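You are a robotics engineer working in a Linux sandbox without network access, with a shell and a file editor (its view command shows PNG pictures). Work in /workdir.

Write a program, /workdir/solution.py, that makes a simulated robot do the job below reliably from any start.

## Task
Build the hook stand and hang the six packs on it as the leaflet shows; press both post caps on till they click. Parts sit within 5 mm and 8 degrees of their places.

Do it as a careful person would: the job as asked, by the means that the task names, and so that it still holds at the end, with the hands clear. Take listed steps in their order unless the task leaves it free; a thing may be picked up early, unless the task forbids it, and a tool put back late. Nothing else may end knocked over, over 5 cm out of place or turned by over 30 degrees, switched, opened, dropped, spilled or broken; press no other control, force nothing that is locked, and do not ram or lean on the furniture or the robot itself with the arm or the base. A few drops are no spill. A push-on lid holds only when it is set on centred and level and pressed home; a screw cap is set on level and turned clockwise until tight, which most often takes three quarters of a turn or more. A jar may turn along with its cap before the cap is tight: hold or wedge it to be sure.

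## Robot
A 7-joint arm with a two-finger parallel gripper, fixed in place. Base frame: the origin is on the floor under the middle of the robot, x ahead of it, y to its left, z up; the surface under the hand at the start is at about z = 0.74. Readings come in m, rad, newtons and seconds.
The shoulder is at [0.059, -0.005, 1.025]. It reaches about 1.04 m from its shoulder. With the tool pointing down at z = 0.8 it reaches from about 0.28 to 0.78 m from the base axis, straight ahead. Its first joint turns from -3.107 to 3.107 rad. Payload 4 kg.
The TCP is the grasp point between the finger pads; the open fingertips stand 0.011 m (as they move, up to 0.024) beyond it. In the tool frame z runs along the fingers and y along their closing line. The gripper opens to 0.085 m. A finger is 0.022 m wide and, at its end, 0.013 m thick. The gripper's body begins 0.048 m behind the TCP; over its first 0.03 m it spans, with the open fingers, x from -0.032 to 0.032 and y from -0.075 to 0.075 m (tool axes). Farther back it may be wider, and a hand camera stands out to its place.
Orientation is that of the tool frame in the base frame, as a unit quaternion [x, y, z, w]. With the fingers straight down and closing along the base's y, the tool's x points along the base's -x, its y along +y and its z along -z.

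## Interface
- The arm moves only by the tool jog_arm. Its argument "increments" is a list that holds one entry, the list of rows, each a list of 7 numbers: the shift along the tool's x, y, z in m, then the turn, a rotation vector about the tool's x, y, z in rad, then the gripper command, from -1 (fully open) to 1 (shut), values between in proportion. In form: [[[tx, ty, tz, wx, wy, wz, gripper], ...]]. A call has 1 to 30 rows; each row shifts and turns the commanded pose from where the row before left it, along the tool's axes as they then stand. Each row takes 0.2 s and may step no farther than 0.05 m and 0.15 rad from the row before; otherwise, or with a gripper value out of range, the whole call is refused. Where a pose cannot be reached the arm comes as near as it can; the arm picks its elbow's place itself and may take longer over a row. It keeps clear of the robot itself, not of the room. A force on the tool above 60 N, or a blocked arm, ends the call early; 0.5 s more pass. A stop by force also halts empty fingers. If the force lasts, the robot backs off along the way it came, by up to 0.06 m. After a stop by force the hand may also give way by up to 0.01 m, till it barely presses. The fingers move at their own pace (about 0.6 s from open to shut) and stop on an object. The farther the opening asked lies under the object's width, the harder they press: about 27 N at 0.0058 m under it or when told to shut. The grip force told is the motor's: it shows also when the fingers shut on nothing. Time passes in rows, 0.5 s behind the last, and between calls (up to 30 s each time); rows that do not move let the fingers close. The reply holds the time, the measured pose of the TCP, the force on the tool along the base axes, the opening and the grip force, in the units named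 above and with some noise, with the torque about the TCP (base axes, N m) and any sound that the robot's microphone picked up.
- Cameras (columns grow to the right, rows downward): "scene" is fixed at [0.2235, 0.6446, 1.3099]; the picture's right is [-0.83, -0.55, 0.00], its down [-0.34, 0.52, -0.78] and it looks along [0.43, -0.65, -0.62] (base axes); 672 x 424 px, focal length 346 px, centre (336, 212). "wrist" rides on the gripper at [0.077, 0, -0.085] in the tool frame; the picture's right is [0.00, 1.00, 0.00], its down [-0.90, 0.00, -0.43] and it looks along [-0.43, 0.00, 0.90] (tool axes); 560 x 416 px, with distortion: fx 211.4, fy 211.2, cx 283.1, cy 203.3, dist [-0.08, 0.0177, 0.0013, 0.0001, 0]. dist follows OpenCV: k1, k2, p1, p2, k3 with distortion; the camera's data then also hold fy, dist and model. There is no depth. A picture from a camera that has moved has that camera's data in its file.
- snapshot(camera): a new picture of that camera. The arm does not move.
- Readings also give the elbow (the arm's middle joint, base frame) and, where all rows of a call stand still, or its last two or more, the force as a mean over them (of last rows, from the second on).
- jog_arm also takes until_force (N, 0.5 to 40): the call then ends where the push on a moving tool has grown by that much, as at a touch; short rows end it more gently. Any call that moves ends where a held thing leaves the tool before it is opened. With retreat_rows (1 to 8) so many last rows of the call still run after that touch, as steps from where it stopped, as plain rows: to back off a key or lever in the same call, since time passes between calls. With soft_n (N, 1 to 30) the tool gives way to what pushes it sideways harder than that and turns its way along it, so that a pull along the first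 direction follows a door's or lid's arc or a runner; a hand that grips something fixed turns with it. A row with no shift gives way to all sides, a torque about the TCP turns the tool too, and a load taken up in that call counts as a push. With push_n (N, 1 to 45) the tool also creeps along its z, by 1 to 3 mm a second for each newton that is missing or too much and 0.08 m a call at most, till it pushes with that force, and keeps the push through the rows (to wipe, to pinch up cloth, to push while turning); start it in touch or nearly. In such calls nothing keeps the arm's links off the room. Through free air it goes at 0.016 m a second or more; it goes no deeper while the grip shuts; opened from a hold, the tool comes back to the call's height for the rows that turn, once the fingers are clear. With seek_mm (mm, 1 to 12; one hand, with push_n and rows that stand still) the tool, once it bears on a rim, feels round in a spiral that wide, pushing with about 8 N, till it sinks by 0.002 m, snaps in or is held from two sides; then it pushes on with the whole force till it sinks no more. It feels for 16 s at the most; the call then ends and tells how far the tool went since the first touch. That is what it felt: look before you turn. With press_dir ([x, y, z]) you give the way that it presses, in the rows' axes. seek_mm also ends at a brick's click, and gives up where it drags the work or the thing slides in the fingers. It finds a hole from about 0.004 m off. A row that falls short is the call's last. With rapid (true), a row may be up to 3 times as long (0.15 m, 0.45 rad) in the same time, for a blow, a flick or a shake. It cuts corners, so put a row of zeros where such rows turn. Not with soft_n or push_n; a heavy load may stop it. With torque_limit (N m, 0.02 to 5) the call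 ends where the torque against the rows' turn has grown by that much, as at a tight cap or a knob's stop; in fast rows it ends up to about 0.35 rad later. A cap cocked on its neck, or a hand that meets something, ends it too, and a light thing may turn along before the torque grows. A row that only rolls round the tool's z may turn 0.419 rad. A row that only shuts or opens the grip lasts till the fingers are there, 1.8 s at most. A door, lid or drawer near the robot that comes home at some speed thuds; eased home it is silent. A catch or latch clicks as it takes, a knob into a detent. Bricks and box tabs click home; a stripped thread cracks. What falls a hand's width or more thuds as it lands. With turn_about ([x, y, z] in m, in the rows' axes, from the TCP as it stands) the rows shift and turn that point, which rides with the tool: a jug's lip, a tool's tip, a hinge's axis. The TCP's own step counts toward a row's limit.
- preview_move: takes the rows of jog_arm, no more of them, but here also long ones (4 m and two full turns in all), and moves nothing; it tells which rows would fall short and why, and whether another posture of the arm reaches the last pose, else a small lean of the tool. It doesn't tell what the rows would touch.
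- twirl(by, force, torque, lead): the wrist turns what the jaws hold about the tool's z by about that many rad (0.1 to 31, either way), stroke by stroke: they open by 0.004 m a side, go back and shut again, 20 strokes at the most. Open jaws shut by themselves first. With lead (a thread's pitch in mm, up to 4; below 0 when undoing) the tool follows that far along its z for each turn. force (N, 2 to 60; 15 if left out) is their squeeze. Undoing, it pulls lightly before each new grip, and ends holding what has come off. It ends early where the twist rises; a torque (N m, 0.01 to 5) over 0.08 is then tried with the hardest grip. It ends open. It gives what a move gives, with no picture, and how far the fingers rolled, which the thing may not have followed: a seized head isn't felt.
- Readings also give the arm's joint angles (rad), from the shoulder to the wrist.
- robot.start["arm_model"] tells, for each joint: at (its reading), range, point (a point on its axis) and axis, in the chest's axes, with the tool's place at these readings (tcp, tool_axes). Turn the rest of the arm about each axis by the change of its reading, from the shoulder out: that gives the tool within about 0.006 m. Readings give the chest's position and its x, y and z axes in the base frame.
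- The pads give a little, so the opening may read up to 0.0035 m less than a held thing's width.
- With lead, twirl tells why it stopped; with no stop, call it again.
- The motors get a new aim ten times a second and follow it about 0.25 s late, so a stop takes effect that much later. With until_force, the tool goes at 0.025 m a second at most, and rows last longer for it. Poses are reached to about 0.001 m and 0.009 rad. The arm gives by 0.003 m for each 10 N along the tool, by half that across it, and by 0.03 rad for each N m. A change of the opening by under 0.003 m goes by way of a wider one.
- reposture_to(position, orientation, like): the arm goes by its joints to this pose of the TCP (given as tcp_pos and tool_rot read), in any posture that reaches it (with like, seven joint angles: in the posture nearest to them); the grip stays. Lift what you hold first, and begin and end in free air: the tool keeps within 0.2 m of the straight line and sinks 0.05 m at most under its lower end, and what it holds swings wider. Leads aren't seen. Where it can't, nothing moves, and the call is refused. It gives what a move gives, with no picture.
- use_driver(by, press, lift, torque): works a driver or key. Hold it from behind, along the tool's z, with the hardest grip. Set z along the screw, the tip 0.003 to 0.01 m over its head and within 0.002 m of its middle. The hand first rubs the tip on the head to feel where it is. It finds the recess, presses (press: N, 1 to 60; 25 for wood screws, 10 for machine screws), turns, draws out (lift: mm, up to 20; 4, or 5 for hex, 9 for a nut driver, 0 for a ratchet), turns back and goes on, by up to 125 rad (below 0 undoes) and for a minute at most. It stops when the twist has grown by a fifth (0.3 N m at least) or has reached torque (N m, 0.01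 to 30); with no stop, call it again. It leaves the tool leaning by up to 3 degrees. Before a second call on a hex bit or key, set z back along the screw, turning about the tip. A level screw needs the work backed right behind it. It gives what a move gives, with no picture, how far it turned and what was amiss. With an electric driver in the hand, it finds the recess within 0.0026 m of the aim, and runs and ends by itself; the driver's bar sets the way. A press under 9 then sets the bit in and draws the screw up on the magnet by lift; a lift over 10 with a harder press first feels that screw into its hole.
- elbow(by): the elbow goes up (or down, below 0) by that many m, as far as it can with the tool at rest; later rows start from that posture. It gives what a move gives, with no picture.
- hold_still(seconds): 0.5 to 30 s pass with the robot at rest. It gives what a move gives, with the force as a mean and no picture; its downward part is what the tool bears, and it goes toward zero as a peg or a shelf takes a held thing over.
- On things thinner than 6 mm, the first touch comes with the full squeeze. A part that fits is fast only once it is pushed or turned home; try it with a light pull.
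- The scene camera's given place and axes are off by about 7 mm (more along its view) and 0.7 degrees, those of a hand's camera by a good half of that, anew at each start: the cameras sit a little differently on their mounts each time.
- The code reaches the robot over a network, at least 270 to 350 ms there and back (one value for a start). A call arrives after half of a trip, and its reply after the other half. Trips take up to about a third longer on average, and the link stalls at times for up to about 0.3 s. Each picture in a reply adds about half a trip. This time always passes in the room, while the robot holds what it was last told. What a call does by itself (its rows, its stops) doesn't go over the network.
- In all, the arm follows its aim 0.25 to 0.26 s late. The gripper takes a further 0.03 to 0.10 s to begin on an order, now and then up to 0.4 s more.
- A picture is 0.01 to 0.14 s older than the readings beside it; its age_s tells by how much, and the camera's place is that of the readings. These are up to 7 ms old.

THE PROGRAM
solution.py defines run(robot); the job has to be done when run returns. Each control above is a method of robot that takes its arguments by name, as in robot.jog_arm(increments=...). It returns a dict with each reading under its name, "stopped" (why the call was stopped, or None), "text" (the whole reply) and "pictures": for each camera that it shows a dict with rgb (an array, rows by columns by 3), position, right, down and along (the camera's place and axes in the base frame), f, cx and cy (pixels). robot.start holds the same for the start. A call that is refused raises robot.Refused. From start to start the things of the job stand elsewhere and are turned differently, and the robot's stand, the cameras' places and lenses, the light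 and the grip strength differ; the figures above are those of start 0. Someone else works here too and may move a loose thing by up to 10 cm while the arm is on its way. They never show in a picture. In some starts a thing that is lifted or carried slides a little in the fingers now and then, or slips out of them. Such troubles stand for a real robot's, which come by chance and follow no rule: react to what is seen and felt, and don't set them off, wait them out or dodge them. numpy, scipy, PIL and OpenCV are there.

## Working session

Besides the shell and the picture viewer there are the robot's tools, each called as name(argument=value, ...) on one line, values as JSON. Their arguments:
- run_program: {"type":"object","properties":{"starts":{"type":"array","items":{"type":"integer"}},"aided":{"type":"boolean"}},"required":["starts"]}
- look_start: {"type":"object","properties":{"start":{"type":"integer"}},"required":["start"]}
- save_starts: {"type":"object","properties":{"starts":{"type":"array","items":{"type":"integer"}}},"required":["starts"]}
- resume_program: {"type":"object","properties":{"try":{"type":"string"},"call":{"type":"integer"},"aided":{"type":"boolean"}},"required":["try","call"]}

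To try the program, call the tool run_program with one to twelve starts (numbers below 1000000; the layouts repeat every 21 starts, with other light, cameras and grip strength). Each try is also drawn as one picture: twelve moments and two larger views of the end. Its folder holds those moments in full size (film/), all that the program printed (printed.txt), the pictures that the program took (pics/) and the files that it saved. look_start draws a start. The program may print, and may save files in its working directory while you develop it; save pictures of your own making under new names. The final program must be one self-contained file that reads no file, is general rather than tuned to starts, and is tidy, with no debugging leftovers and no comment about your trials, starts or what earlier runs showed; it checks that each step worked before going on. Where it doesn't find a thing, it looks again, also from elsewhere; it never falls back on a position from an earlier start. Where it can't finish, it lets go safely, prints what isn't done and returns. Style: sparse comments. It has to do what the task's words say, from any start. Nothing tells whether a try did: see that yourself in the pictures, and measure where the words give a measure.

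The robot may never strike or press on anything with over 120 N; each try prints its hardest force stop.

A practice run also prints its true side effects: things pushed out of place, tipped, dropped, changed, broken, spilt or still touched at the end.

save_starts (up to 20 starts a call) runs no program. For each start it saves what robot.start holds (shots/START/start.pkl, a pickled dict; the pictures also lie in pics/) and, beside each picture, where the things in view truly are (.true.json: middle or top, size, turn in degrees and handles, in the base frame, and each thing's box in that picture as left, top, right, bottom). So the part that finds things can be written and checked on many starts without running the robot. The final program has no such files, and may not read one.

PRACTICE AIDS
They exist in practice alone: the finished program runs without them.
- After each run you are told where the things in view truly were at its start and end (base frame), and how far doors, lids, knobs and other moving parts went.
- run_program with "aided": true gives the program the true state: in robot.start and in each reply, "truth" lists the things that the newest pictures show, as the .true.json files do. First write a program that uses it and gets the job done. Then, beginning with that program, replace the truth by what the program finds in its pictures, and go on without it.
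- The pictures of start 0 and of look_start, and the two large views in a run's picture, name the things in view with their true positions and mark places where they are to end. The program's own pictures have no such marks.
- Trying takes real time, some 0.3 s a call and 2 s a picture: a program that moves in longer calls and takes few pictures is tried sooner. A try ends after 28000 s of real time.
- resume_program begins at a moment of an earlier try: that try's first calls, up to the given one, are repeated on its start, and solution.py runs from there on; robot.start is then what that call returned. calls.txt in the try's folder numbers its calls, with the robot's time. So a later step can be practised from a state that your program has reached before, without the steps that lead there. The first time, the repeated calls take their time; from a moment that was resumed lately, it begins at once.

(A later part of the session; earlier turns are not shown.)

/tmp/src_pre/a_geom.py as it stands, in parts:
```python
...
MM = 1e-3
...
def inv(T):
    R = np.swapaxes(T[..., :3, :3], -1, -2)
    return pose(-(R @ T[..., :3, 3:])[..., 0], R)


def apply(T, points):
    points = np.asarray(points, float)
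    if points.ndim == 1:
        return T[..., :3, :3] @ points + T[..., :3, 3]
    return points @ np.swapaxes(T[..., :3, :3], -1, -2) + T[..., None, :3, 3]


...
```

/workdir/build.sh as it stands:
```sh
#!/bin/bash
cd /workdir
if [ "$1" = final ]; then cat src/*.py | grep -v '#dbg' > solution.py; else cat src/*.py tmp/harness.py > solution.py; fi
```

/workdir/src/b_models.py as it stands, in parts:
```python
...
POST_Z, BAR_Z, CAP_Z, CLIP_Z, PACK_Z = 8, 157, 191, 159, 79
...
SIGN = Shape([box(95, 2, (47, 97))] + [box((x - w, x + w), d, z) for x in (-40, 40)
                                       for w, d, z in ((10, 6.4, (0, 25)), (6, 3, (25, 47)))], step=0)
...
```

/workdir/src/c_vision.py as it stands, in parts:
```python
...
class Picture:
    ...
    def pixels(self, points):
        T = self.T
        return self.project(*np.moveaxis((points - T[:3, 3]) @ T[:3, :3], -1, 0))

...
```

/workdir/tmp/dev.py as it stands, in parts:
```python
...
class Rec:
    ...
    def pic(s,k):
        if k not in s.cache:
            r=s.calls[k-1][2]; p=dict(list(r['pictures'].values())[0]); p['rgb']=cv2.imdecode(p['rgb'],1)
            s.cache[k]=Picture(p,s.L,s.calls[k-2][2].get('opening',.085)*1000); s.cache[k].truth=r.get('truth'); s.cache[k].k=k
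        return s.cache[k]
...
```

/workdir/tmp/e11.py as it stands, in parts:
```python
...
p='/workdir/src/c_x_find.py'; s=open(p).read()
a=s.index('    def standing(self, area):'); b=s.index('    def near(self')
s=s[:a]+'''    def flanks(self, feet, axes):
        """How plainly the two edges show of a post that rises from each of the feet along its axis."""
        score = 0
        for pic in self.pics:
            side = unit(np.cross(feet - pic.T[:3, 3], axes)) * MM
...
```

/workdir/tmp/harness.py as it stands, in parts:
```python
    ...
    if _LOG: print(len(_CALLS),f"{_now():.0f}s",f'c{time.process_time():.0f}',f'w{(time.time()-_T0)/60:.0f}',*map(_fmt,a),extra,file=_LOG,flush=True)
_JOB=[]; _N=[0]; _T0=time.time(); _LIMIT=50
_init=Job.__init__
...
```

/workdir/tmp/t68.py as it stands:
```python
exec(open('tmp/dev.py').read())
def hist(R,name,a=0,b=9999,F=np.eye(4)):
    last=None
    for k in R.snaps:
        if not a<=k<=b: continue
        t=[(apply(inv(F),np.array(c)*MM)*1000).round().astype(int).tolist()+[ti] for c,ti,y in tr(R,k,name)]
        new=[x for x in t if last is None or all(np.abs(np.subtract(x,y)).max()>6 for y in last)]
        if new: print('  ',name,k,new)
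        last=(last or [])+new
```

View /workdir/runs/023_start164/film.png

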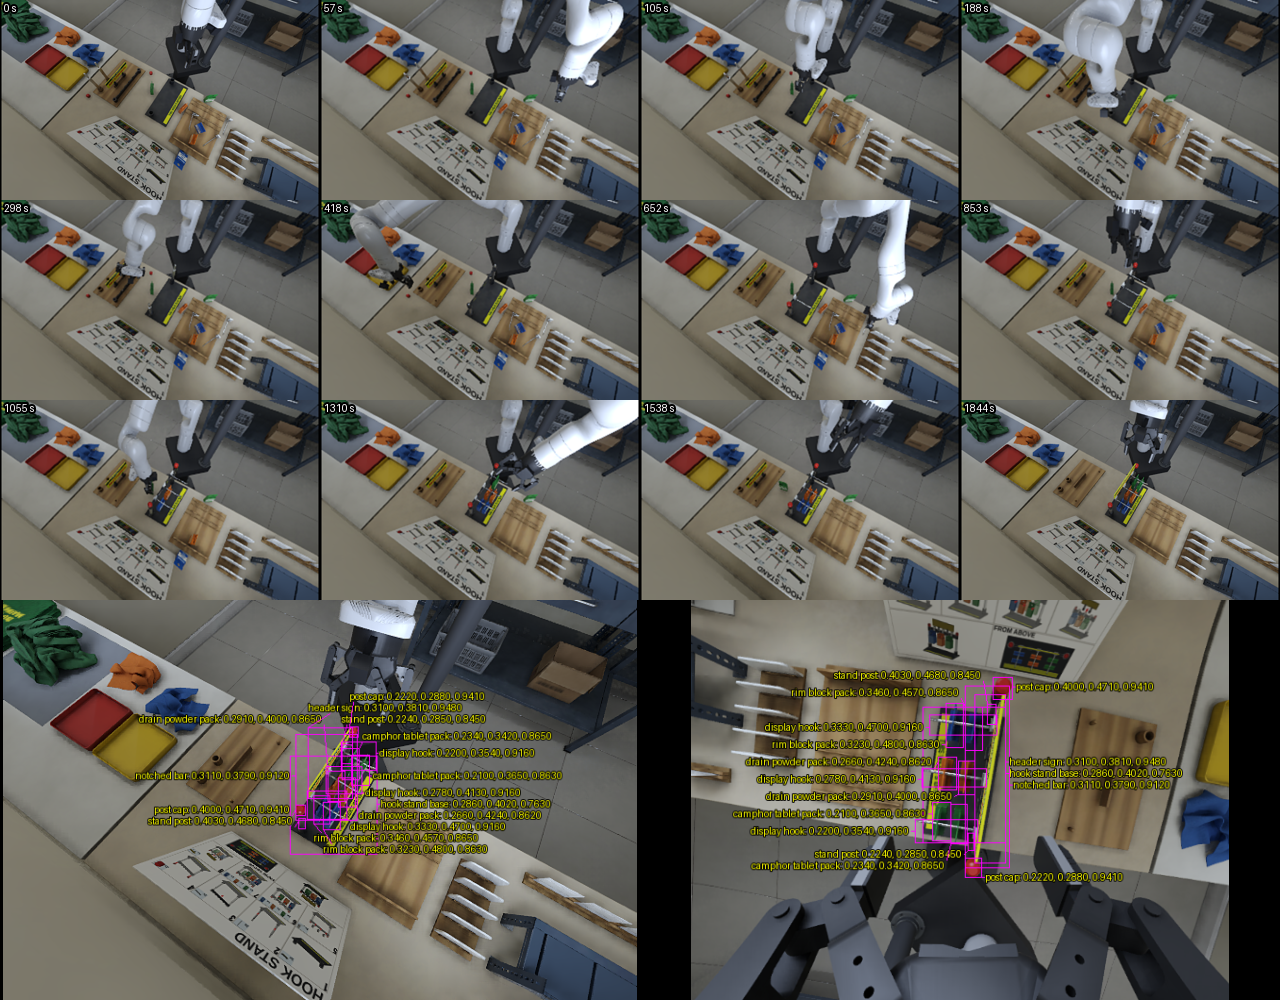

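```bash
cd /workdir && ls runs/023_start164 runs/023_start164/film; ls runs/023_start164/pics | tail -4; ls start0/pics
```

```text
runs/023_start164:
calls.txt
film
film.png
log.txt
pics
pics0.bin
pics1.bin
pics2.bin
printed.txt
rec0.part
solution.py

runs/023_start164/film:
00_0s.png
01_57s.png
02_105s.png
03_188s.png
04_298s.png
05_418s.png
06_652s.png
07_853s.png
08_1055s.png
09_1310s.png
10_1538s.png
11_1844s.png
920_wrist.json
920_wrist.png
924_wrist.json
924_wrist.png
000_scene.json
000_scene.png
000_wrist.json
000_wrist.png
```

```bash
cd /workdir && export OMP_NUM_THREADS=1 OPENBLAS_NUM_THREADS=1; cat > tmp/t110.py <<'E'
exec(open('tmp/t68.py').read())
run=sys.argv[1]; R=Rec(run); e=R.events[-1]; p=R.pic(R.snaps[-1]); film=cv2.imread(f'runs/{run}/film.png')[...,::-1]
v=film[600:,640:]; cols=np.nonzero(v.max((0,2))>0)[0]; v=v[:,cols[0]:cols[-1]+1]; print(v.shape,p.raw.shape)
s=v.shape[1]/p.raw.shape[1]; z=4.5; c=p.pixels(apply(e['stand'],np.array([[0,20,170.]])*MM))[0]*s
x0,y0=int(c[0]-75),int(c[1]-115); a=cv2.resize(v[y0:y0+230,x0:x0+150],None,fx=z,fy=z,interpolation=cv2.INTER_NEAREST); b=a.copy()
for F,im in ((e['stand'],a),(e['top'],b)):
    for lo,hi in (((-95,33.6,165),(95,46.4,254)),((-139,29,191),(-117,51,211)),((117,29,191),(139,51,211))):
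        P=np.array([(x,y,zz) for x in (lo[0],hi[0]) for y in (lo[1],hi[1]) for zz in (lo[2],hi[2])])*MM
        for u in ((p.pixels(apply(F,P))+.5)*s-(x0,y0))*z: cv2.circle(im,tuple(u.round().astype(int).tolist()),3,(0,255,255),-1)
cv2.imwrite('tmp/a.png',np.hstack([a,b])[...,::-1]); print(SIGN.corners.min(0),SIGN.corners.max(0),CLIP_Z,CAP_Z,apply(inv(e['stand'])@e['top'],np.array([0,40,172])*MM))
E
python3 tmp/t110.py 023_start164
```

```text
(400, 538, 3) (416, 560, 3)
[-0.095 -0.006  0.   ] [0.095 0.006 0.097] 159 191 [-0.001  0.034  0.172]
```

View /workdir/tmp/a.png

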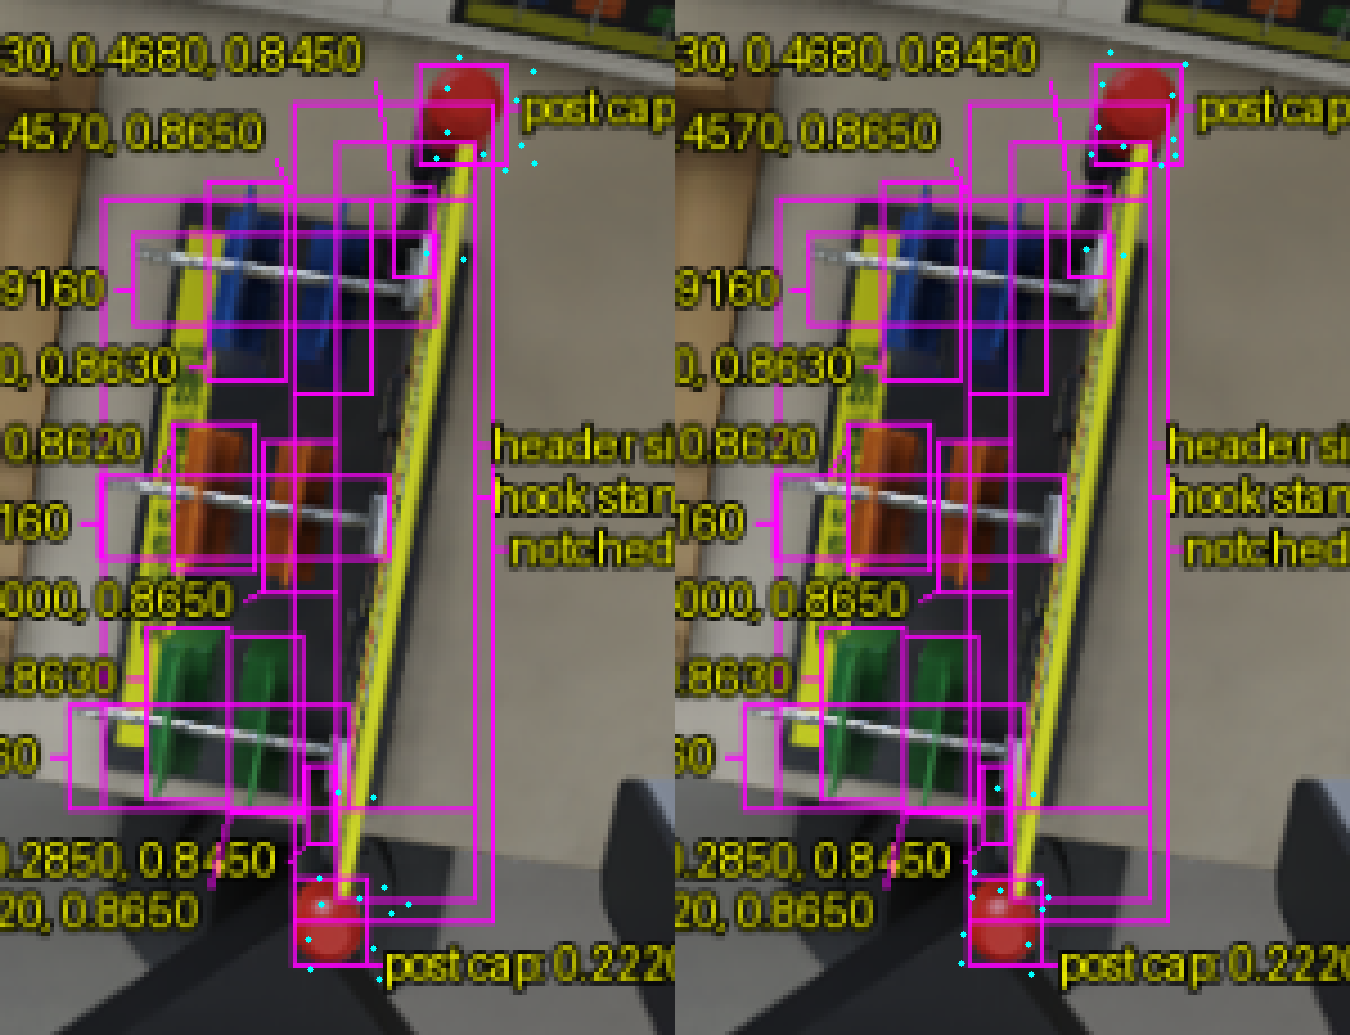

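```bash
cd /workdir && sed -i "s/^_ODDS=.*/_ODDS={'post':.4,'bar':.15,'cap':.25,'hook':.55,'pack':.35,'sign':.2}/; s/_LIMIT=50/_LIMIT=56/" tmp/harness.py && ./build.sh && python3 -c "import ast;ast.parse(open('solution.py').read())" && cp -r src tmp/src_bak13 && rm -rf runs/01[2-7]_*/pics runs/01[2-7]_*/pics*.bin
```

```text
(no output)
```

run_program(starts=[171,172,173,174,175,176,177,178,179,180,181,182], aided=true)

```text
start 171: the program ran to its end; ended at 3068 s after 1310 calls; force stops 0; side effects: none; picture: runs/024_start171/film.png
truly, at the start (base frame, m): hook stand base middle [0.412, 0.436, 0.763], turned -41.0 degrees; notched bar middle [0.742, 0.158, 0.755], turned 47.0 degrees; stand post middle [0.638, 0.175, 0.845], turned -45.0 degrees; stand post middle [0.694, 0.232, 0.845], turned -45.0 degrees; display hook middle [0.276, 0.799, 0.758], turned 68.0 degrees; rim block pack middle [0.317, 0.66, 0.797], turned 131.0 degrees; rim block pack middle [0.123, 0.603, 0.797], turned 136.0 degrees; display hook middle [0.18, 0.651, 0.766], turned -141.0 degrees; drain powder pack middle [0.291, 0.301, 0.789], turned 31.0 degrees; drain powder pack middle [0.198, 0.545, 0.797], turned -32.0 degrees; display hook middle [0.24, 0.367, 0.758], turned 35.0 degrees; camphor tablet pack middle [0.033, 0.675, 0.794], turned 143.0 degrees; camphor tablet pack middle [0.301, 0.526, 0.759], turned -148.0 degrees; header sign middle [0.562, 0.194, 0.801], turned 45.0 degrees; post cap middle [0.429, 0.076, 0.75], turned 11.0 degrees; post cap middle [0.383, 0.298, 0.75], turned 37.0 degrees
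truly, at the end (base frame, m): hook stand base middle [0.412, 0.436, 0.763], turned -41.0 degrees; notched bar middle [0.436, 0.463, 0.912], turned 138.0 degrees; stand post middle [0.533, 0.379, 0.845], turned -11.0 degrees; stand post middle [0.342, 0.549, 0.845], turned 33.0 degrees; display hook middle [0.464, 0.373, 0.916], turned -42.0 degrees; rim block pack middle [0.335, 0.468, 0.863], turned 139.0 degrees; rim block pack middle [0.357, 0.493, 0.865], turned -41.0 degrees; display hook middle [0.345, 0.48, 0.916], turned -42.0 degrees; drain powder pack middle [0.394, 0.417, 0.863], turned -41.0 degrees; drain powder pack middle [0.416, 0.441, 0.865], turned -41.0 degrees; display hook middle [0.403, 0.427, 0.916], turned -42.0 degrees; camphor tablet pack middle [0.454, 0.361, 0.863], turned -41.0 degrees; camphor tablet pack middle [0.476, 0.387, 0.865], turned -41.0 degrees; header sign middle [0.434, 0.46, 0.948], turned 138.0 degrees; post cap middle [0.34, 0.548, 0.941], turned 67.0 degrees; post cap middle [0.531, 0.377, 0.941], turned 63.0 degrees

start 172: the program ran to its end; ended at 1817 s after 834 calls; force stops 0; side effects: none; picture: runs/024_start172/film.png
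truly, at the start (base frame, m): hook stand base middle [0.53, 0.125, 0.763], turned -90.0 degrees; notched bar middle [0.494, -0.101, 0.763], turned 1.0 degrees; stand post middle [0.536, -0.232, 0.845], turned -89.0 degrees; stand post middle [0.616, -0.232, 0.845], turned -89.0 degrees; display hook middle [0.521, 0.355, 0.766], turned -99.0 degrees; rim block pack middle [0.479, 0.54, 0.797], turned 32.0 degrees; rim block pack middle [0.633, 0.541, 0.797], turned -99.0 degrees; display hook middle [0.461, 0.449, 0.766], turned 175.0 degrees; drain powder pack middle [0.305, 0.357, 0.794], turned -180.0 degrees; drain powder pack middle [0.741, 0.43, 0.789], turned -88.0 degrees; display hook middle [0.627, 0.177, 0.758], turned 0.0 degrees; camphor tablet pack middle [0.364, 0.241, 0.789], turned 17.0 degrees; camphor tablet pack middle [0.343, 0.574, 0.789], turned 176.0 degrees; header sign middle [0.495, -0.166, 0.801], turned 1.0 degrees; post cap middle [0.389, 0.117, 0.75], turned 109.0 degrees; post cap middle [0.418, -0.012, 0.75], turned 9.0 degrees
truly, at the end (base frame, m): hook stand base middle [0.53, 0.125, 0.763], turned -90.0 degrees; notched bar middle [0.565, 0.125, 0.912], turned 90.0 degrees; stand post middle [0.567, 0.253, 0.845], turned 1.0 degrees; stand post middle [0.568, -0.003, 0.845], turned -45.0 degrees; display hook middle [0.517, 0.124, 0.916], turned -90.0 degrees; rim block pack middle [0.535, 0.205, 0.865], turned -90.0 degrees; rim block pack middle [0.502, 0.205, 0.863], turned -88.0 degrees; display hook middle [0.517, 0.205, 0.916], turned -90.0 degrees; drain powder pack middle [0.536, 0.124, 0.865], turned 91.0 degrees; drain powder pack middle [0.503, 0.124, 0.863], turned -89.0 degrees; display hook middle [0.518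, 0.046, 0.916], turned -90.0 degrees; camphor tablet pack middle [0.501, 0.045, 0.863], turned -89.0 degrees; camphor tablet pack middle [0.536, 0.046, 0.865], turned 91.0 degrees; header sign middle [0.563, 0.125, 0.948], turned 90.0 degrees; post cap middle [0.566, -0.003, 0.941], turned 78.0 degrees; post cap middle [0.564, 0.253, 0.941], turned 18.0 degrees

start 173: the program ran to its end; ended at 1653 s after 715 calls; force stops 0; side effects: none; picture: runs/024_start173/film.png
truly, at the start (base frame, m): hook stand base middle [0.328, 0.421, 0.763], turned -137.0 degrees; notched bar middle [0.461, 0.368, 0.755], turned 51.0 degrees; stand post middle [0.631, 0.218, 0.845], turned -51.0 degrees; stand post middle [0.693, 0.269, 0.845], turned -51.0 degrees; display hook middle [0.132, 0.865, 0.758], turned 135.0 degrees; rim block pack middle [0.192, 0.499, 0.789], turned -144.0 degrees; rim block pack middle [0.179, 0.636, 0.797], turned -6.0 degrees; display hook middle [0.467, 0.587, 0.758], turned 76.0 degrees; drain powder pack middle [0.244, 0.552, 0.789], turned 28.0 degrees; drain powder pack middle [0.324, 0.864, 0.789], turned 106.0 degrees; display hook middle [0.109, 0.702, 0.766], turned 27.0 degrees; camphor tablet pack middle [0.127, 0.465, 0.789], turned 25.0 degrees; camphor tablet pack middle [0.212, 0.69, 0.797], turned -61.0 degrees; header sign middle [0.558, 0.245, 0.801], turned 39.0 degrees; post cap middle [0.634, 0.4, 0.758], turned 164.0 degrees; post cap middle [0.491, 0.28, 0.758], turned -10.0 degrees
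truly, at the end (base frame, m): hook stand base middle [0.328, 0.421, 0.763], turned -137.0 degrees; notched bar middle [0.353, 0.396, 0.912], turned 44.0 degrees; stand post middle [0.447, 0.482, 0.845], turned -46.0 degrees; stand post middle [0.261, 0.306, 0.845], turned -64.0 degrees; display hook middle [0.319, 0.43, 0.916], turned -136.0 degrees; rim block pack middle [0.368, 0.496, 0.863], turned -136.0 degrees; rim block pack middle [0.389, 0.474, 0.865], turned -135.0 degrees; display hook middle [0.377, 0.486, 0.916], turned -136.0 degrees; drain powder pack middle [0.332, 0.417, 0.865], turned 44.0 degrees; drain powder pack middle [0.307, 0.442, 0.863], turned -137.0 degrees; display hook middle [0.262, 0.376, 0.916], turned -136.0 degrees; camphor tablet pack middle [0.249, 0.39, 0.862], turned 43.0 degrees; camphor tablet pack middle [0.275, 0.362, 0.865], turned -137.0 degrees; header sign middle [0.352, 0.398, 0.948], turned 44.0 degrees; post cap middle [0.26, 0.307, 0.941], turned 116.0 degrees; post cap middle [0.445, 0.485, 0.941], turned 22.0 degrees

start 174: the program ran to its end; ended at 2151 s after 987 calls; force stops 0; side effects: none; picture: runs/024_start174/film.png
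truly, at the start (base frame, m): hook stand base middle [0.377, 0.461, 0.763], turned -46.0 degrees; notched bar middle [0.481, 0.276, 0.763], turned 45.0 degrees; stand post middle [0.602, 0.211, 0.845], turned -45.0 degrees; stand post middle [0.659, 0.267, 0.845], turned -45.0 degrees; display hook middle [0.101, 0.739, 0.766], turned 91.0 degrees; rim block pack middle [0.235, 0.617, 0.797], turned -101.0 degrees; rim block pack middle [0.192, 0.685, 0.797], turned -68.0 degrees; display hook middle [0.202, 0.816, 0.75], turned -56.0 degrees; drain powder pack middle [0.271, 0.29, 0.789], turned 129.0 degrees; drain powder pack middle [0.261, 0.391, 0.789], turned 88.0 degrees; display hook middle [0.54, 0.461, 0.758], turned 57.0 degrees; camphor tablet pack middle [0.163, 0.363, 0.789], turned 53.0 degrees; camphor tablet pack middle [0.12, 0.433, 0.789], turned 14.0 degrees; header sign middle [0.527, 0.23, 0.801], turned 45.0 degrees; post cap middle [0.626, 0.109, 0.75], turned -13.0 degrees; post cap middle [0.46, 0.021, 0.75], turned -128.0 degrees
truly, at the end (base frame, m): hook stand base middle [0.377, 0.461, 0.763], turned -46.0 degrees; notched bar middle [0.402, 0.485, 0.913], turned 135.0 degrees; stand post middle [0.493, 0.395, 0.845], turned -45.0 degrees; stand post middle [0.314, 0.578, 0.845], turned -46.0 degrees; display hook middle [0.312, 0.508, 0.916], turned -45.0 degrees; rim block pack middle [0.301, 0.497, 0.863], turned 135.0 degrees; rim block pack middle [0.324, 0.521, 0.865], turned -45.0 degrees; display hook middle [0.423, 0.395, 0.917], turned -45.0 degrees; drain powder pack middle [0.356, 0.441, 0.863], turned 131.0 degrees; drain powder pack middle [0.381, 0.466, 0.866], turned 135.0 degrees; display hook middle [0.367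, 0.452, 0.916], turned -45.0 degrees; camphor tablet pack middle [0.412, 0.384, 0.863], turned 133.0 degrees; camphor tablet pack middle [0.435, 0.406, 0.866], turned -45.0 degrees; header sign middle [0.4, 0.482, 0.949], turned 135.0 degrees; post cap middle [0.312, 0.576, 0.941], turned 72.0 degrees; post cap middle [0.491, 0.393, 0.941], turned -44.0 degrees

start 175: the program ran to its end; ended at 2146 s after 950 calls; force stops 0; side effects: none; picture: runs/024_start175/film.png
truly, at the start (base frame, m): hook stand base middle [0.388, -0.265, 0.763], turned -133.0 degrees; notched bar middle [0.205, -0.41, 0.763], turned -45.0 degrees; stand post middle [0.14, -0.532, 0.845], turned -135.0 degrees; stand post middle [0.197, -0.588, 0.845], turned -135.0 degrees; display hook middle [0.547, -0.069, 0.766], turned 124.0 degrees; rim block pack middle [0.323, -0.03, 0.789], turned 89.0 degrees; rim block pack middle [0.478, 0.129, 0.789], turned 6.0 degrees; display hook middle [0.769, -0.096, 0.758], turned -39.0 degrees; drain powder pack middle [0.17, -0.183, 0.789], turned 118.0 degrees; drain powder pack middle [0.578, 0.17, 0.789], turned 110.0 degrees; display hook middle [0.599, -0.126, 0.766], turned 114.0 degrees; camphor tablet pack middle [0.339, -0.109, 0.789], turned 50.0 degrees; camphor tablet pack middle [0.58, -0.254, 0.793], turned 63.0 degrees; header sign middle [0.159, -0.456, 0.801], turned -45.0 degrees; post cap middle [-0.029, -0.442, 0.75], turned 86.0 degrees; post cap middle [0.133, -0.241, 0.75], turned 71.0 degrees
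truly, at the end (base frame, m): hook stand base middle [0.388, -0.265, 0.763], turned -133.0 degrees; notched bar middle [0.415, -0.289, 0.912], turned 48.0 degrees; stand post middle [0.503, -0.196, 0.845], turned -74.0 degrees; stand post middle [0.33, -0.385, 0.845], turned -87.0 degrees; display hook middle [0.432, -0.198, 0.916], turned -132.0 degrees; rim block pack middle [0.42, -0.188, 0.863], turned 49.0 degrees; rim block pack middle [0.446, -0.21, 0.865], turned -132.0 degrees; display hook middle [0.379, -0.256, 0.916], turned -132.0 degrees; drain powder pack middle [0.369, -0.246, 0.863], turned -132.0 degrees; drain powder pack middle [0.394, -0.269, 0.865], turned 48.0 degrees; display hook middle [0.326, -0.315, 0.916], turned -132.0 degrees; camphor tablet pack middle [0.315, -0.305, 0.863], turned -133.0 degrees; camphor tablet pack middle [0.34, -0.328, 0.865], turned 47.0 degrees; header sign middle [0.412, -0.287, 0.948], turned 48.0 degrees; post cap middle [0.328, -0.384, 0.941], turned 124.0 degrees; post cap middle [0.5, -0.194, 0.941], turned 71.0 degrees

start 176: the program ran to its end; ended at 1598 s after 737 calls; force stops 0; side effects: none; picture: runs/024_start176/film.png
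truly, at the start (base frame, m): hook stand base middle [0.44, 0.121, 0.763], turned -67.0 degrees; notched bar middle [0.435, -0.095, 0.763], turned 0.0 degrees; stand post middle [0.475, -0.227, 0.845], turned -90.0 degrees; stand post middle [0.555, -0.227, 0.845], turned -90.0 degrees; display hook middle [0.592, 0.471, 0.765], turned 8.0 degrees; rim block pack middle [0.237, 0.207, 0.789], turned 97.0 degrees; rim block pack middle [0.687, 0.4, 0.789], turned 56.0 degrees; display hook middle [0.616, 0.163, 0.758], turned 5.0 degrees; drain powder pack middle [0.544, 0.538, 0.797], turned -90.0 degrees; drain powder pack middle [0.426, 0.433, 0.797], turned -69.0 degrees; display hook middle [0.401, 0.564, 0.758], turned -93.0 degrees; camphor tablet pack middle [0.475, 0.345, 0.797], turned 71.0 degrees; camphor tablet pack middle [0.28, 0.132, 0.789], turned -98.0 degrees; header sign middle [0.435, -0.16, 0.801], turned 0.0 degrees; post cap middle [0.255, 0.006, 0.75], turned -48.0 degrees; post cap middle [0.345, -0.316, 0.75], turned 113.0 degrees
truly, at the end (base frame, m): hook stand base middle [0.44, 0.121, 0.763], turned -67.0 degrees; notched bar middle [0.473, 0.136, 0.912], turned 113.0 degrees; stand post middle [0.424, 0.254, 0.845], turned -83.0 degrees; stand post middle [0.526, 0.019, 0.845], turned -82.0 degrees; display hook middle [0.461, 0.044, 0.916], turned -67.0 degrees; rim block pack middle [0.414, 0.197, 0.865], turned -67.0 degrees; rim block pack middle [0.383, 0.184, 0.863], turned 113.0 degrees; display hook middle [0.43, 0.116, 0.916], turned -67.0 degrees; drain powder pack middle [0.415, 0.109, 0.863], turned -66.0 degrees; drain powder pack middle [0.447, 0.123, 0.865], turned -66.0 degrees; display hook middle [0.397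, 0.191, 0.916], turned -67.0 degrees; camphor tablet pack middle [0.476, 0.051, 0.865], turned 113.0 degrees; camphor tablet pack middle [0.447, 0.039, 0.863], turned 113.0 degrees; header sign middle [0.472, 0.134, 0.948], turned 113.0 degrees; post cap middle [0.524, 0.018, 0.941], turned 20.0 degrees; post cap middle [0.423, 0.253, 0.941], turned -127.0 degrees

start 177: the program ran to its end; ended at 2077 s after 946 calls; force stops 0; side effects: none; picture: runs/024_start177/film.png
truly, at the start (base frame, m): hook stand base middle [0.548, 0.154, 0.763], turned -91.0 degrees; notched bar middle [0.383, 0.149, 0.755], turned -110.0 degrees; stand post middle [0.511, -0.18, 0.845], turned -91.0 degrees; stand post middle [0.591, -0.182, 0.845], turned -91.0 degrees; display hook middle [0.685, 0.482, 0.758], turned -11.0 degrees; rim block pack middle [0.324, 0.331, 0.789], turned -99.0 degrees; rim block pack middle [0.539, 0.52, 0.797], turned 178.0 degrees; display hook middle [0.677, 0.634, 0.758], turned 164.0 degrees; drain powder pack middle [0.314, 0.631, 0.789], turned 132.0 degrees; drain powder pack middle [0.469, 0.471, 0.797], turned -48.0 degrees; display hook middle [0.571, 0.434, 0.766], turned 149.0 degrees; camphor tablet pack middle [0.391, 0.557, 0.797], turned -96.0 degrees; camphor tablet pack middle [0.29, 0.487, 0.789], turned 82.0 degrees; header sign middle [0.472, -0.112, 0.801], turned -1.0 degrees; post cap middle [0.735, -0.084, 0.75], turned -75.0 degrees; post cap middle [0.465, -0.172, 0.758], turned -21.0 degrees
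truly, at the end (base frame, m): hook stand base middle [0.548, 0.154, 0.763], turned -91.0 degrees; notched bar middle [0.583, 0.154, 0.912], turned -91.0 degrees; stand post middle [0.583, 0.026, 0.845], turned -89.0 degrees; stand post middle [0.588, 0.282, 0.845], turned 0.0 degrees; display hook middle [0.535, 0.154, 0.916], turned -91.0 degrees; rim block pack middle [0.555, 0.235, 0.865], turned -91.0 degrees; rim block pack middle [0.521, 0.235, 0.863], turned -91.0 degrees; display hook middle [0.533, 0.076, 0.916], turned -91.0 degrees; drain powder pack middle [0.554, 0.153, 0.865], turned -91.0 degrees; drain powder pack middle [0.521, 0.155, 0.863], turned -91.0 degrees; display hook middle [0.536, 0.236, 0.916], turned -91.0 degrees; camphor tablet pack middle [0.551, 0.076, 0.865], turned -91.0 degrees; camphor tablet pack middle [0.517, 0.076, 0.863], turned 88.0 degrees; header sign middle [0.58, 0.155, 0.948], turned 89.0 degrees; post cap middle [0.585, 0.282, 0.941], turned -30.0 degrees; post cap middle [0.58, 0.026, 0.941], turned 20.0 degrees

start 178: the program ran to its end; ended at 2168 s after 991 calls; force stops 0; side effects: none; picture: runs/024_start178/film.png
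truly, at the start (base frame, m): hook stand base middle [0.457, 0.009, 0.763], turned 95.0 degrees; notched bar middle [0.535, -0.195, 0.763], turned 0.0 degrees; stand post middle [0.575, -0.327, 0.845], turned -90.0 degrees; stand post middle [0.655, -0.327, 0.845], turned -90.0 degrees; display hook middle [0.434, 0.268, 0.761], turned -68.0 degrees; rim block pack middle [0.531, 0.374, 0.797], turned -97.0 degrees; rim block pack middle [0.646, 0.158, 0.789], turned 70.0 degrees; display hook middle [0.58, 0.319, 0.766], turned -1.0 degrees; drain powder pack middle [0.637, 0.02, 0.789], turned 113.0 degrees; drain powder pack middle [0.337, 0.303, 0.789], turned 96.0 degrees; display hook middle [0.739, 0.313, 0.758], turned -5.0 degrees; camphor tablet pack middle [0.56, 0.23, 0.797], turned 126.0 degrees; camphor tablet pack middle [0.355, 0.502, 0.789], turned -72.0 degrees; header sign middle [0.535, -0.26, 0.801], turned 0.0 degrees; post cap middle [0.651, -0.09, 0.75], turned -172.0 degrees; post cap middle [0.471, -0.401, 0.75], turned -148.0 degrees
truly, at the end (base frame, m): hook stand base middle [0.457, 0.009, 0.763], turned 95.0 degrees; notched bar middle [0.422, 0.006, 0.912], turned 95.0 degrees; stand post middle [0.431, -0.122, 0.845], turned 3.0 degrees; stand post middle [0.408, 0.133, 0.845], turned -38.0 degrees; display hook middle [0.462, 0.09, 0.916], turned 95.0 degrees; rim block pack middle [0.46, -0.072, 0.865], turned -85.0 degrees; rim block pack middle [0.493, -0.069, 0.863], turned 95.0 degrees; display hook middle [0.477, -0.07, 0.916], turned 95.0 degrees; drain powder pack middle [0.452, 0.008, 0.865], turned 95.0 degrees; drain powder pack middle [0.486, 0.011, 0.863], turned 95.0 degrees; display hook middle [0.47, 0.01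, 0.916], turned 95.0 degrees; camphor tablet pack middle [0.478, 0.091, 0.863], turned 95.0 degrees; camphor tablet pack middle [0.445, 0.088, 0.865], turned -85.0 degrees; header sign middle [0.424, 0.006, 0.948], turned -85.0 degrees; post cap middle [0.434, -0.122, 0.941], turned 168.0 degrees; post cap middle [0.41, 0.133, 0.941], turned -91.0 degrees

start 179: the program ran to its end; ended at 1843 s after 868 calls; force stops 0; side effects: none; picture: runs/024_start179/film.png
truly, at the start (base frame, m): hook stand base middle [0.605, 0.129, 0.763], turned -93.0 degrees; notched bar middle [0.559, -0.1, 0.763], turned -4.0 degrees; stand post middle [0.589, -0.235, 0.845], turned -94.0 degrees; stand post middle [0.669, -0.241, 0.845], turned -94.0 degrees; display hook middle [0.748, 0.54, 0.758], turned 75.0 degrees; rim block pack middle [0.466, 0.197, 0.789], turned -109.0 degrees; rim block pack middle [0.715, 0.346, 0.794], turned 3.0 degrees; display hook middle [0.713, 0.44, 0.762], turned -138.0 degrees; drain powder pack middle [0.627, 0.396, 0.797], turned 110.0 degrees; drain powder pack middle [0.351, 0.436, 0.789], turned 96.0 degrees; display hook middle [0.591, 0.477, 0.766], turned 71.0 degrees; camphor tablet pack middle [0.724, 0.615, 0.789], turned 24.0 degrees; camphor tablet pack middle [0.409, 0.176, 0.789], turned 99.0 degrees; header sign middle [0.554, -0.165, 0.801], turned -4.0 degrees; post cap middle [0.378, 0.087, 0.75], turned 20.0 degrees; post cap middle [0.436, -0.322, 0.75], turned 16.0 degrees
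truly, at the end (base frame, m): hook stand base middle [0.605, 0.129, 0.763], turned -93.0 degrees; notched bar middle [0.642, 0.127, 0.912], turned 87.0 degrees; stand post middle [0.651, 0.255, 0.845], turned -79.0 degrees; stand post middle [0.636, -0.001, 0.845], turned -48.0 degrees; display hook middle [0.594, 0.13, 0.916], turned -93.0 degrees; rim block pack middle [0.617, 0.21, 0.865], turned -93.0 degrees; rim block pack middle [0.583, 0.212, 0.863], turned -93.0 degrees; display hook middle [0.589, 0.051, 0.916], turned -93.0 degrees; drain powder pack middle [0.578, 0.131, 0.863], turned -93.0 degrees; drain powder pack middle [0.612, 0.129, 0.865], turned 87.0 degrees; display hook middle [0.598, 0.211, 0.916], turned -93.0 degrees; camphor tablet pack middle [0.572, 0.052, 0.863], turned -94.0 degrees; camphor tablet pack middle [0.607, 0.05, 0.865], turned 86.0 degrees; header sign middle [0.64, 0.127, 0.948], turned 87.0 degrees; post cap middle [0.634, -0.001, 0.941], turned -37.0 degrees; post cap middle [0.649, 0.255, 0.941], turned 113.0 degrees

start 180: the program ran to its end; ended at 4275 s after 1781 calls; force stops 0; side effects: none; picture: runs/024_start180/film.png
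truly, at the start (base frame, m): hook stand base middle [0.519, 0.065, 0.763], turned -77.0 degrees; notched bar middle [0.435, -0.145, 0.763], turned 0.0 degrees; stand post middle [0.475, -0.277, 0.845], turned -90.0 degrees; stand post middle [0.555, -0.277, 0.845], turned -90.0 degrees; display hook middle [0.536, 0.471, 0.766], turned 122.0 degrees; rim block pack middle [0.358, 0.1, 0.789], turned 12.0 degrees; rim block pack middle [0.289, 0.535, 0.789], turned -177.0 degrees; display hook middle [0.249, 0.45, 0.758], turned -174.0 degrees; drain powder pack middle [0.275, 0.041, 0.789], turned 121.0 degrees; drain powder pack middle [0.329, 0.162, 0.789], turned 110.0 degrees; display hook middle [0.662, 0.384, 0.758], turned 72.0 degrees; camphor tablet pack middle [0.347, 0.444, 0.797], turned 86.0 degrees; camphor tablet pack middle [0.422, 0.317, 0.797], turned -157.0 degrees; header sign middle [0.435, -0.21, 0.801], turned 0.0 degrees; post cap middle [0.68, -0.217, 0.75], turned -158.0 degrees; post cap middle [0.295, -0.08, 0.75], turned -35.0 degrees
truly, at the end (base frame, m): hook stand base middle [0.519, 0.065, 0.763], turned -77.0 degrees; notched bar middle [0.552, 0.073, 0.912], turned 103.0 degrees; stand post middle [0.585, -0.051, 0.845], turned -76.0 degrees; stand post middle [0.525, 0.198, 0.845], turned 14.0 degrees; display hook middle [0.487, 0.14, 0.916], turned -77.0 degrees; rim block pack middle [0.474, 0.357, 0.797], turned 31.0 degrees; rim block pack middle [0.501, 0.144, 0.865], turned 82.0 degrees; display hook middle [0.524, -0.016, 0.916], turned -77.0 degrees; drain powder pack middle [0.356, -0.363, 0.789], turned 90.0 degrees; drain powder pack middle [0.522, 0.069, 0.865], turned 104.0 degrees; display hook middle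 [0.505, 0.063, 0.916], turned -77.0 degrees; camphor tablet pack middle [0.297, -0.363, 0.789], turned 119.0 degrees; camphor tablet pack middle [0.542, -0.012, 0.865], turned 103.0 degrees; header sign middle [0.535, 0.078, 0.909], turned 104.0 degrees; post cap middle [0.522, 0.198, 0.941], turned -81.0 degrees; post cap middle [0.581, -0.051, 0.941], turned -71.0 degrees
Stopped: wall clock. Not done: the rear blue pack, the front blue pack, the front orange pack, the front green pack, the header sign
The hand could not be taken clear: wall clock.

start 181: the program ran to its end; ended at 2260 s after 1060 calls; force stops 0; side effects: none; picture: runs/024_start181/film.png
truly, at the start (base frame, m): hook stand base middle [0.505, 0.179, 0.763], turned -88.0 degrees; notched bar middle [0.463, -0.022, 0.763], turned 173.0 degrees; stand post middle [0.484, -0.179, 0.845], turned -90.0 degrees; stand post middle [0.564, -0.178, 0.845], turned -90.0 degrees; display hook middle [0.288, 0.296, 0.746], turned -77.0 degrees; rim block pack middle [0.42, 0.613, 0.793], turned 134.0 degrees; rim block pack middle [0.705, 0.425, 0.789], turned -158.0 degrees; display hook middle [0.502, 0.547, 0.766], turned -113.0 degrees; drain powder pack middle [0.251, 0.451, 0.789], turned 89.0 degrees; drain powder pack middle [0.696, 0.535, 0.789], turned -50.0 degrees; display hook middle [0.283, 0.191, 0.758], turned -99.0 degrees; camphor tablet pack middle [0.525, 0.476, 0.797], turned 119.0 degrees; camphor tablet pack middle [0.365, 0.088, 0.789], turned 114.0 degrees; header sign middle [0.444, -0.112, 0.801], turned 0.0 degrees; post cap middle [0.464, -0.255, 0.75], turned -147.0 degrees; post cap middle [0.364, -0.212, 0.758], turned -154.0 degrees
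truly, at the end (base frame, m): hook stand base middle [0.505, 0.179, 0.763], turned -88.0 degrees; notched bar middle [0.541, 0.181, 0.912], turned 92.0 degrees; stand post middle [0.548, 0.053, 0.845], turned -44.0 degrees; stand post middle [0.538, 0.309, 0.845], turned -89.0 degrees; display hook middle [0.493, 0.179, 0.916], turned -88.0 degrees; rim block pack middle [0.507, 0.26, 0.865], turned 93.0 degrees; rim block pack middle [0.474, 0.259, 0.863], turned 93.0 degrees; display hook middle [0.496, 0.099, 0.916], turned -88.0 degrees; drain powder pack middle [0.511, 0.18, 0.865], turned 93.0 degrees; drain powder pack middle [0.478, 0.178, 0.863], turned -88.0 degrees; display hook middle [0.489, 0.259, 0.916], turned -88.0 degrees; camphor tablet pack middle [0.48, 0.099, 0.863], turned -88.0 degrees; camphor tablet pack middle [0.516, 0.1, 0.865], turned -88.0 degrees; header sign middle [0.538, 0.18, 0.948], turned 92.0 degrees; post cap middle [0.535, 0.309, 0.941], turned -56.0 degrees; post cap middle [0.546, 0.053, 0.941], turned -72.0 degrees

start 182: the program ran to its end; ended at 4295 s after 1745 calls; force stops 0; side effects: none; picture: runs/024_start182/film.png
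truly, at the start (base frame, m): hook stand base middle [0.555, 0.056, 0.763], turned 164.0 degrees; notched bar middle [0.529, -0.358, 0.755], turned 169.0 degrees; stand post middle [0.588, -0.275, 0.845], turned -90.0 degrees; stand post middle [0.668, -0.275, 0.845], turned -90.0 degrees; display hook middle [0.566, 0.247, 0.75], turned 32.0 degrees; rim block pack middle [0.444, 0.383, 0.797], turned 83.0 degrees; rim block pack middle [0.529, 0.352, 0.797], turned 174.0 degrees; display hook middle [0.717, 0.374, 0.762], turned -58.0 degrees; drain powder pack middle [0.396, 0.551, 0.789], turned 168.0 degrees; drain powder pack middle [0.348, 0.393, 0.789], turned -2.0 degrees; display hook middle [0.455, 0.306, 0.762], turned 82.0 degrees; camphor tablet pack middle [0.749, 0.516, 0.75], turned -69.0 degrees; camphor tablet pack middle [0.355, 0.291, 0.789], turned 98.0 degrees; header sign middle [0.548, -0.208, 0.801], turned 0.0 degrees; post cap middle [0.359, -0.12, 0.75], turned 2.0 degrees; post cap middle [0.572, -0.165, 0.758], turned 72.0 degrees
truly, at the end (base frame, m): hook stand base middle [0.555, 0.056, 0.763], turned 164.0 degrees; notched bar middle [0.545, 0.021, 0.912], turned 163.0 degrees; stand post middle [0.421, 0.056, 0.845], turned -76.0 degrees; display hook middle [0.482, 0.09, 0.916], turned 163.0 degrees; rim block pack middle [0.63, 0.027, 0.865], turned -16.0 degrees; rim block pack middle [0.639, 0.058, 0.863], turned 163.0 degrees; display hook middle [0.635, 0.044, 0.916], turned 163.0 degrees; drain powder pack middle [0.563, 0.083, 0.863], turned 164.0 degrees; drain powder pack middle [0.553, 0.049, 0.865], turned -17.0 degrees; display hook middle [0.558, 0.068, 0.916], turned 163.0 degrees; camphor tablet pack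 middle [0.487, 0.106, 0.863], turned 164.0 degrees; camphor tablet pack middle [0.478, 0.074, 0.865], turned 163.0 degrees; header sign middle [0.548, -0.208, 0.801], turned 0.0 degrees; post cap middle [0.422, 0.059, 0.941], turned 100.0 degrees; pack board middle [0.535, 0.377, 0.764], turned -90.0 degrees; hook stand leaflet middle [0.852, 0.06, 0.873], turned -92.0 degrees
Stopped: wall clock. Not done: the front green pack, the header sign
The hand could not be taken clear: wall clock.
```

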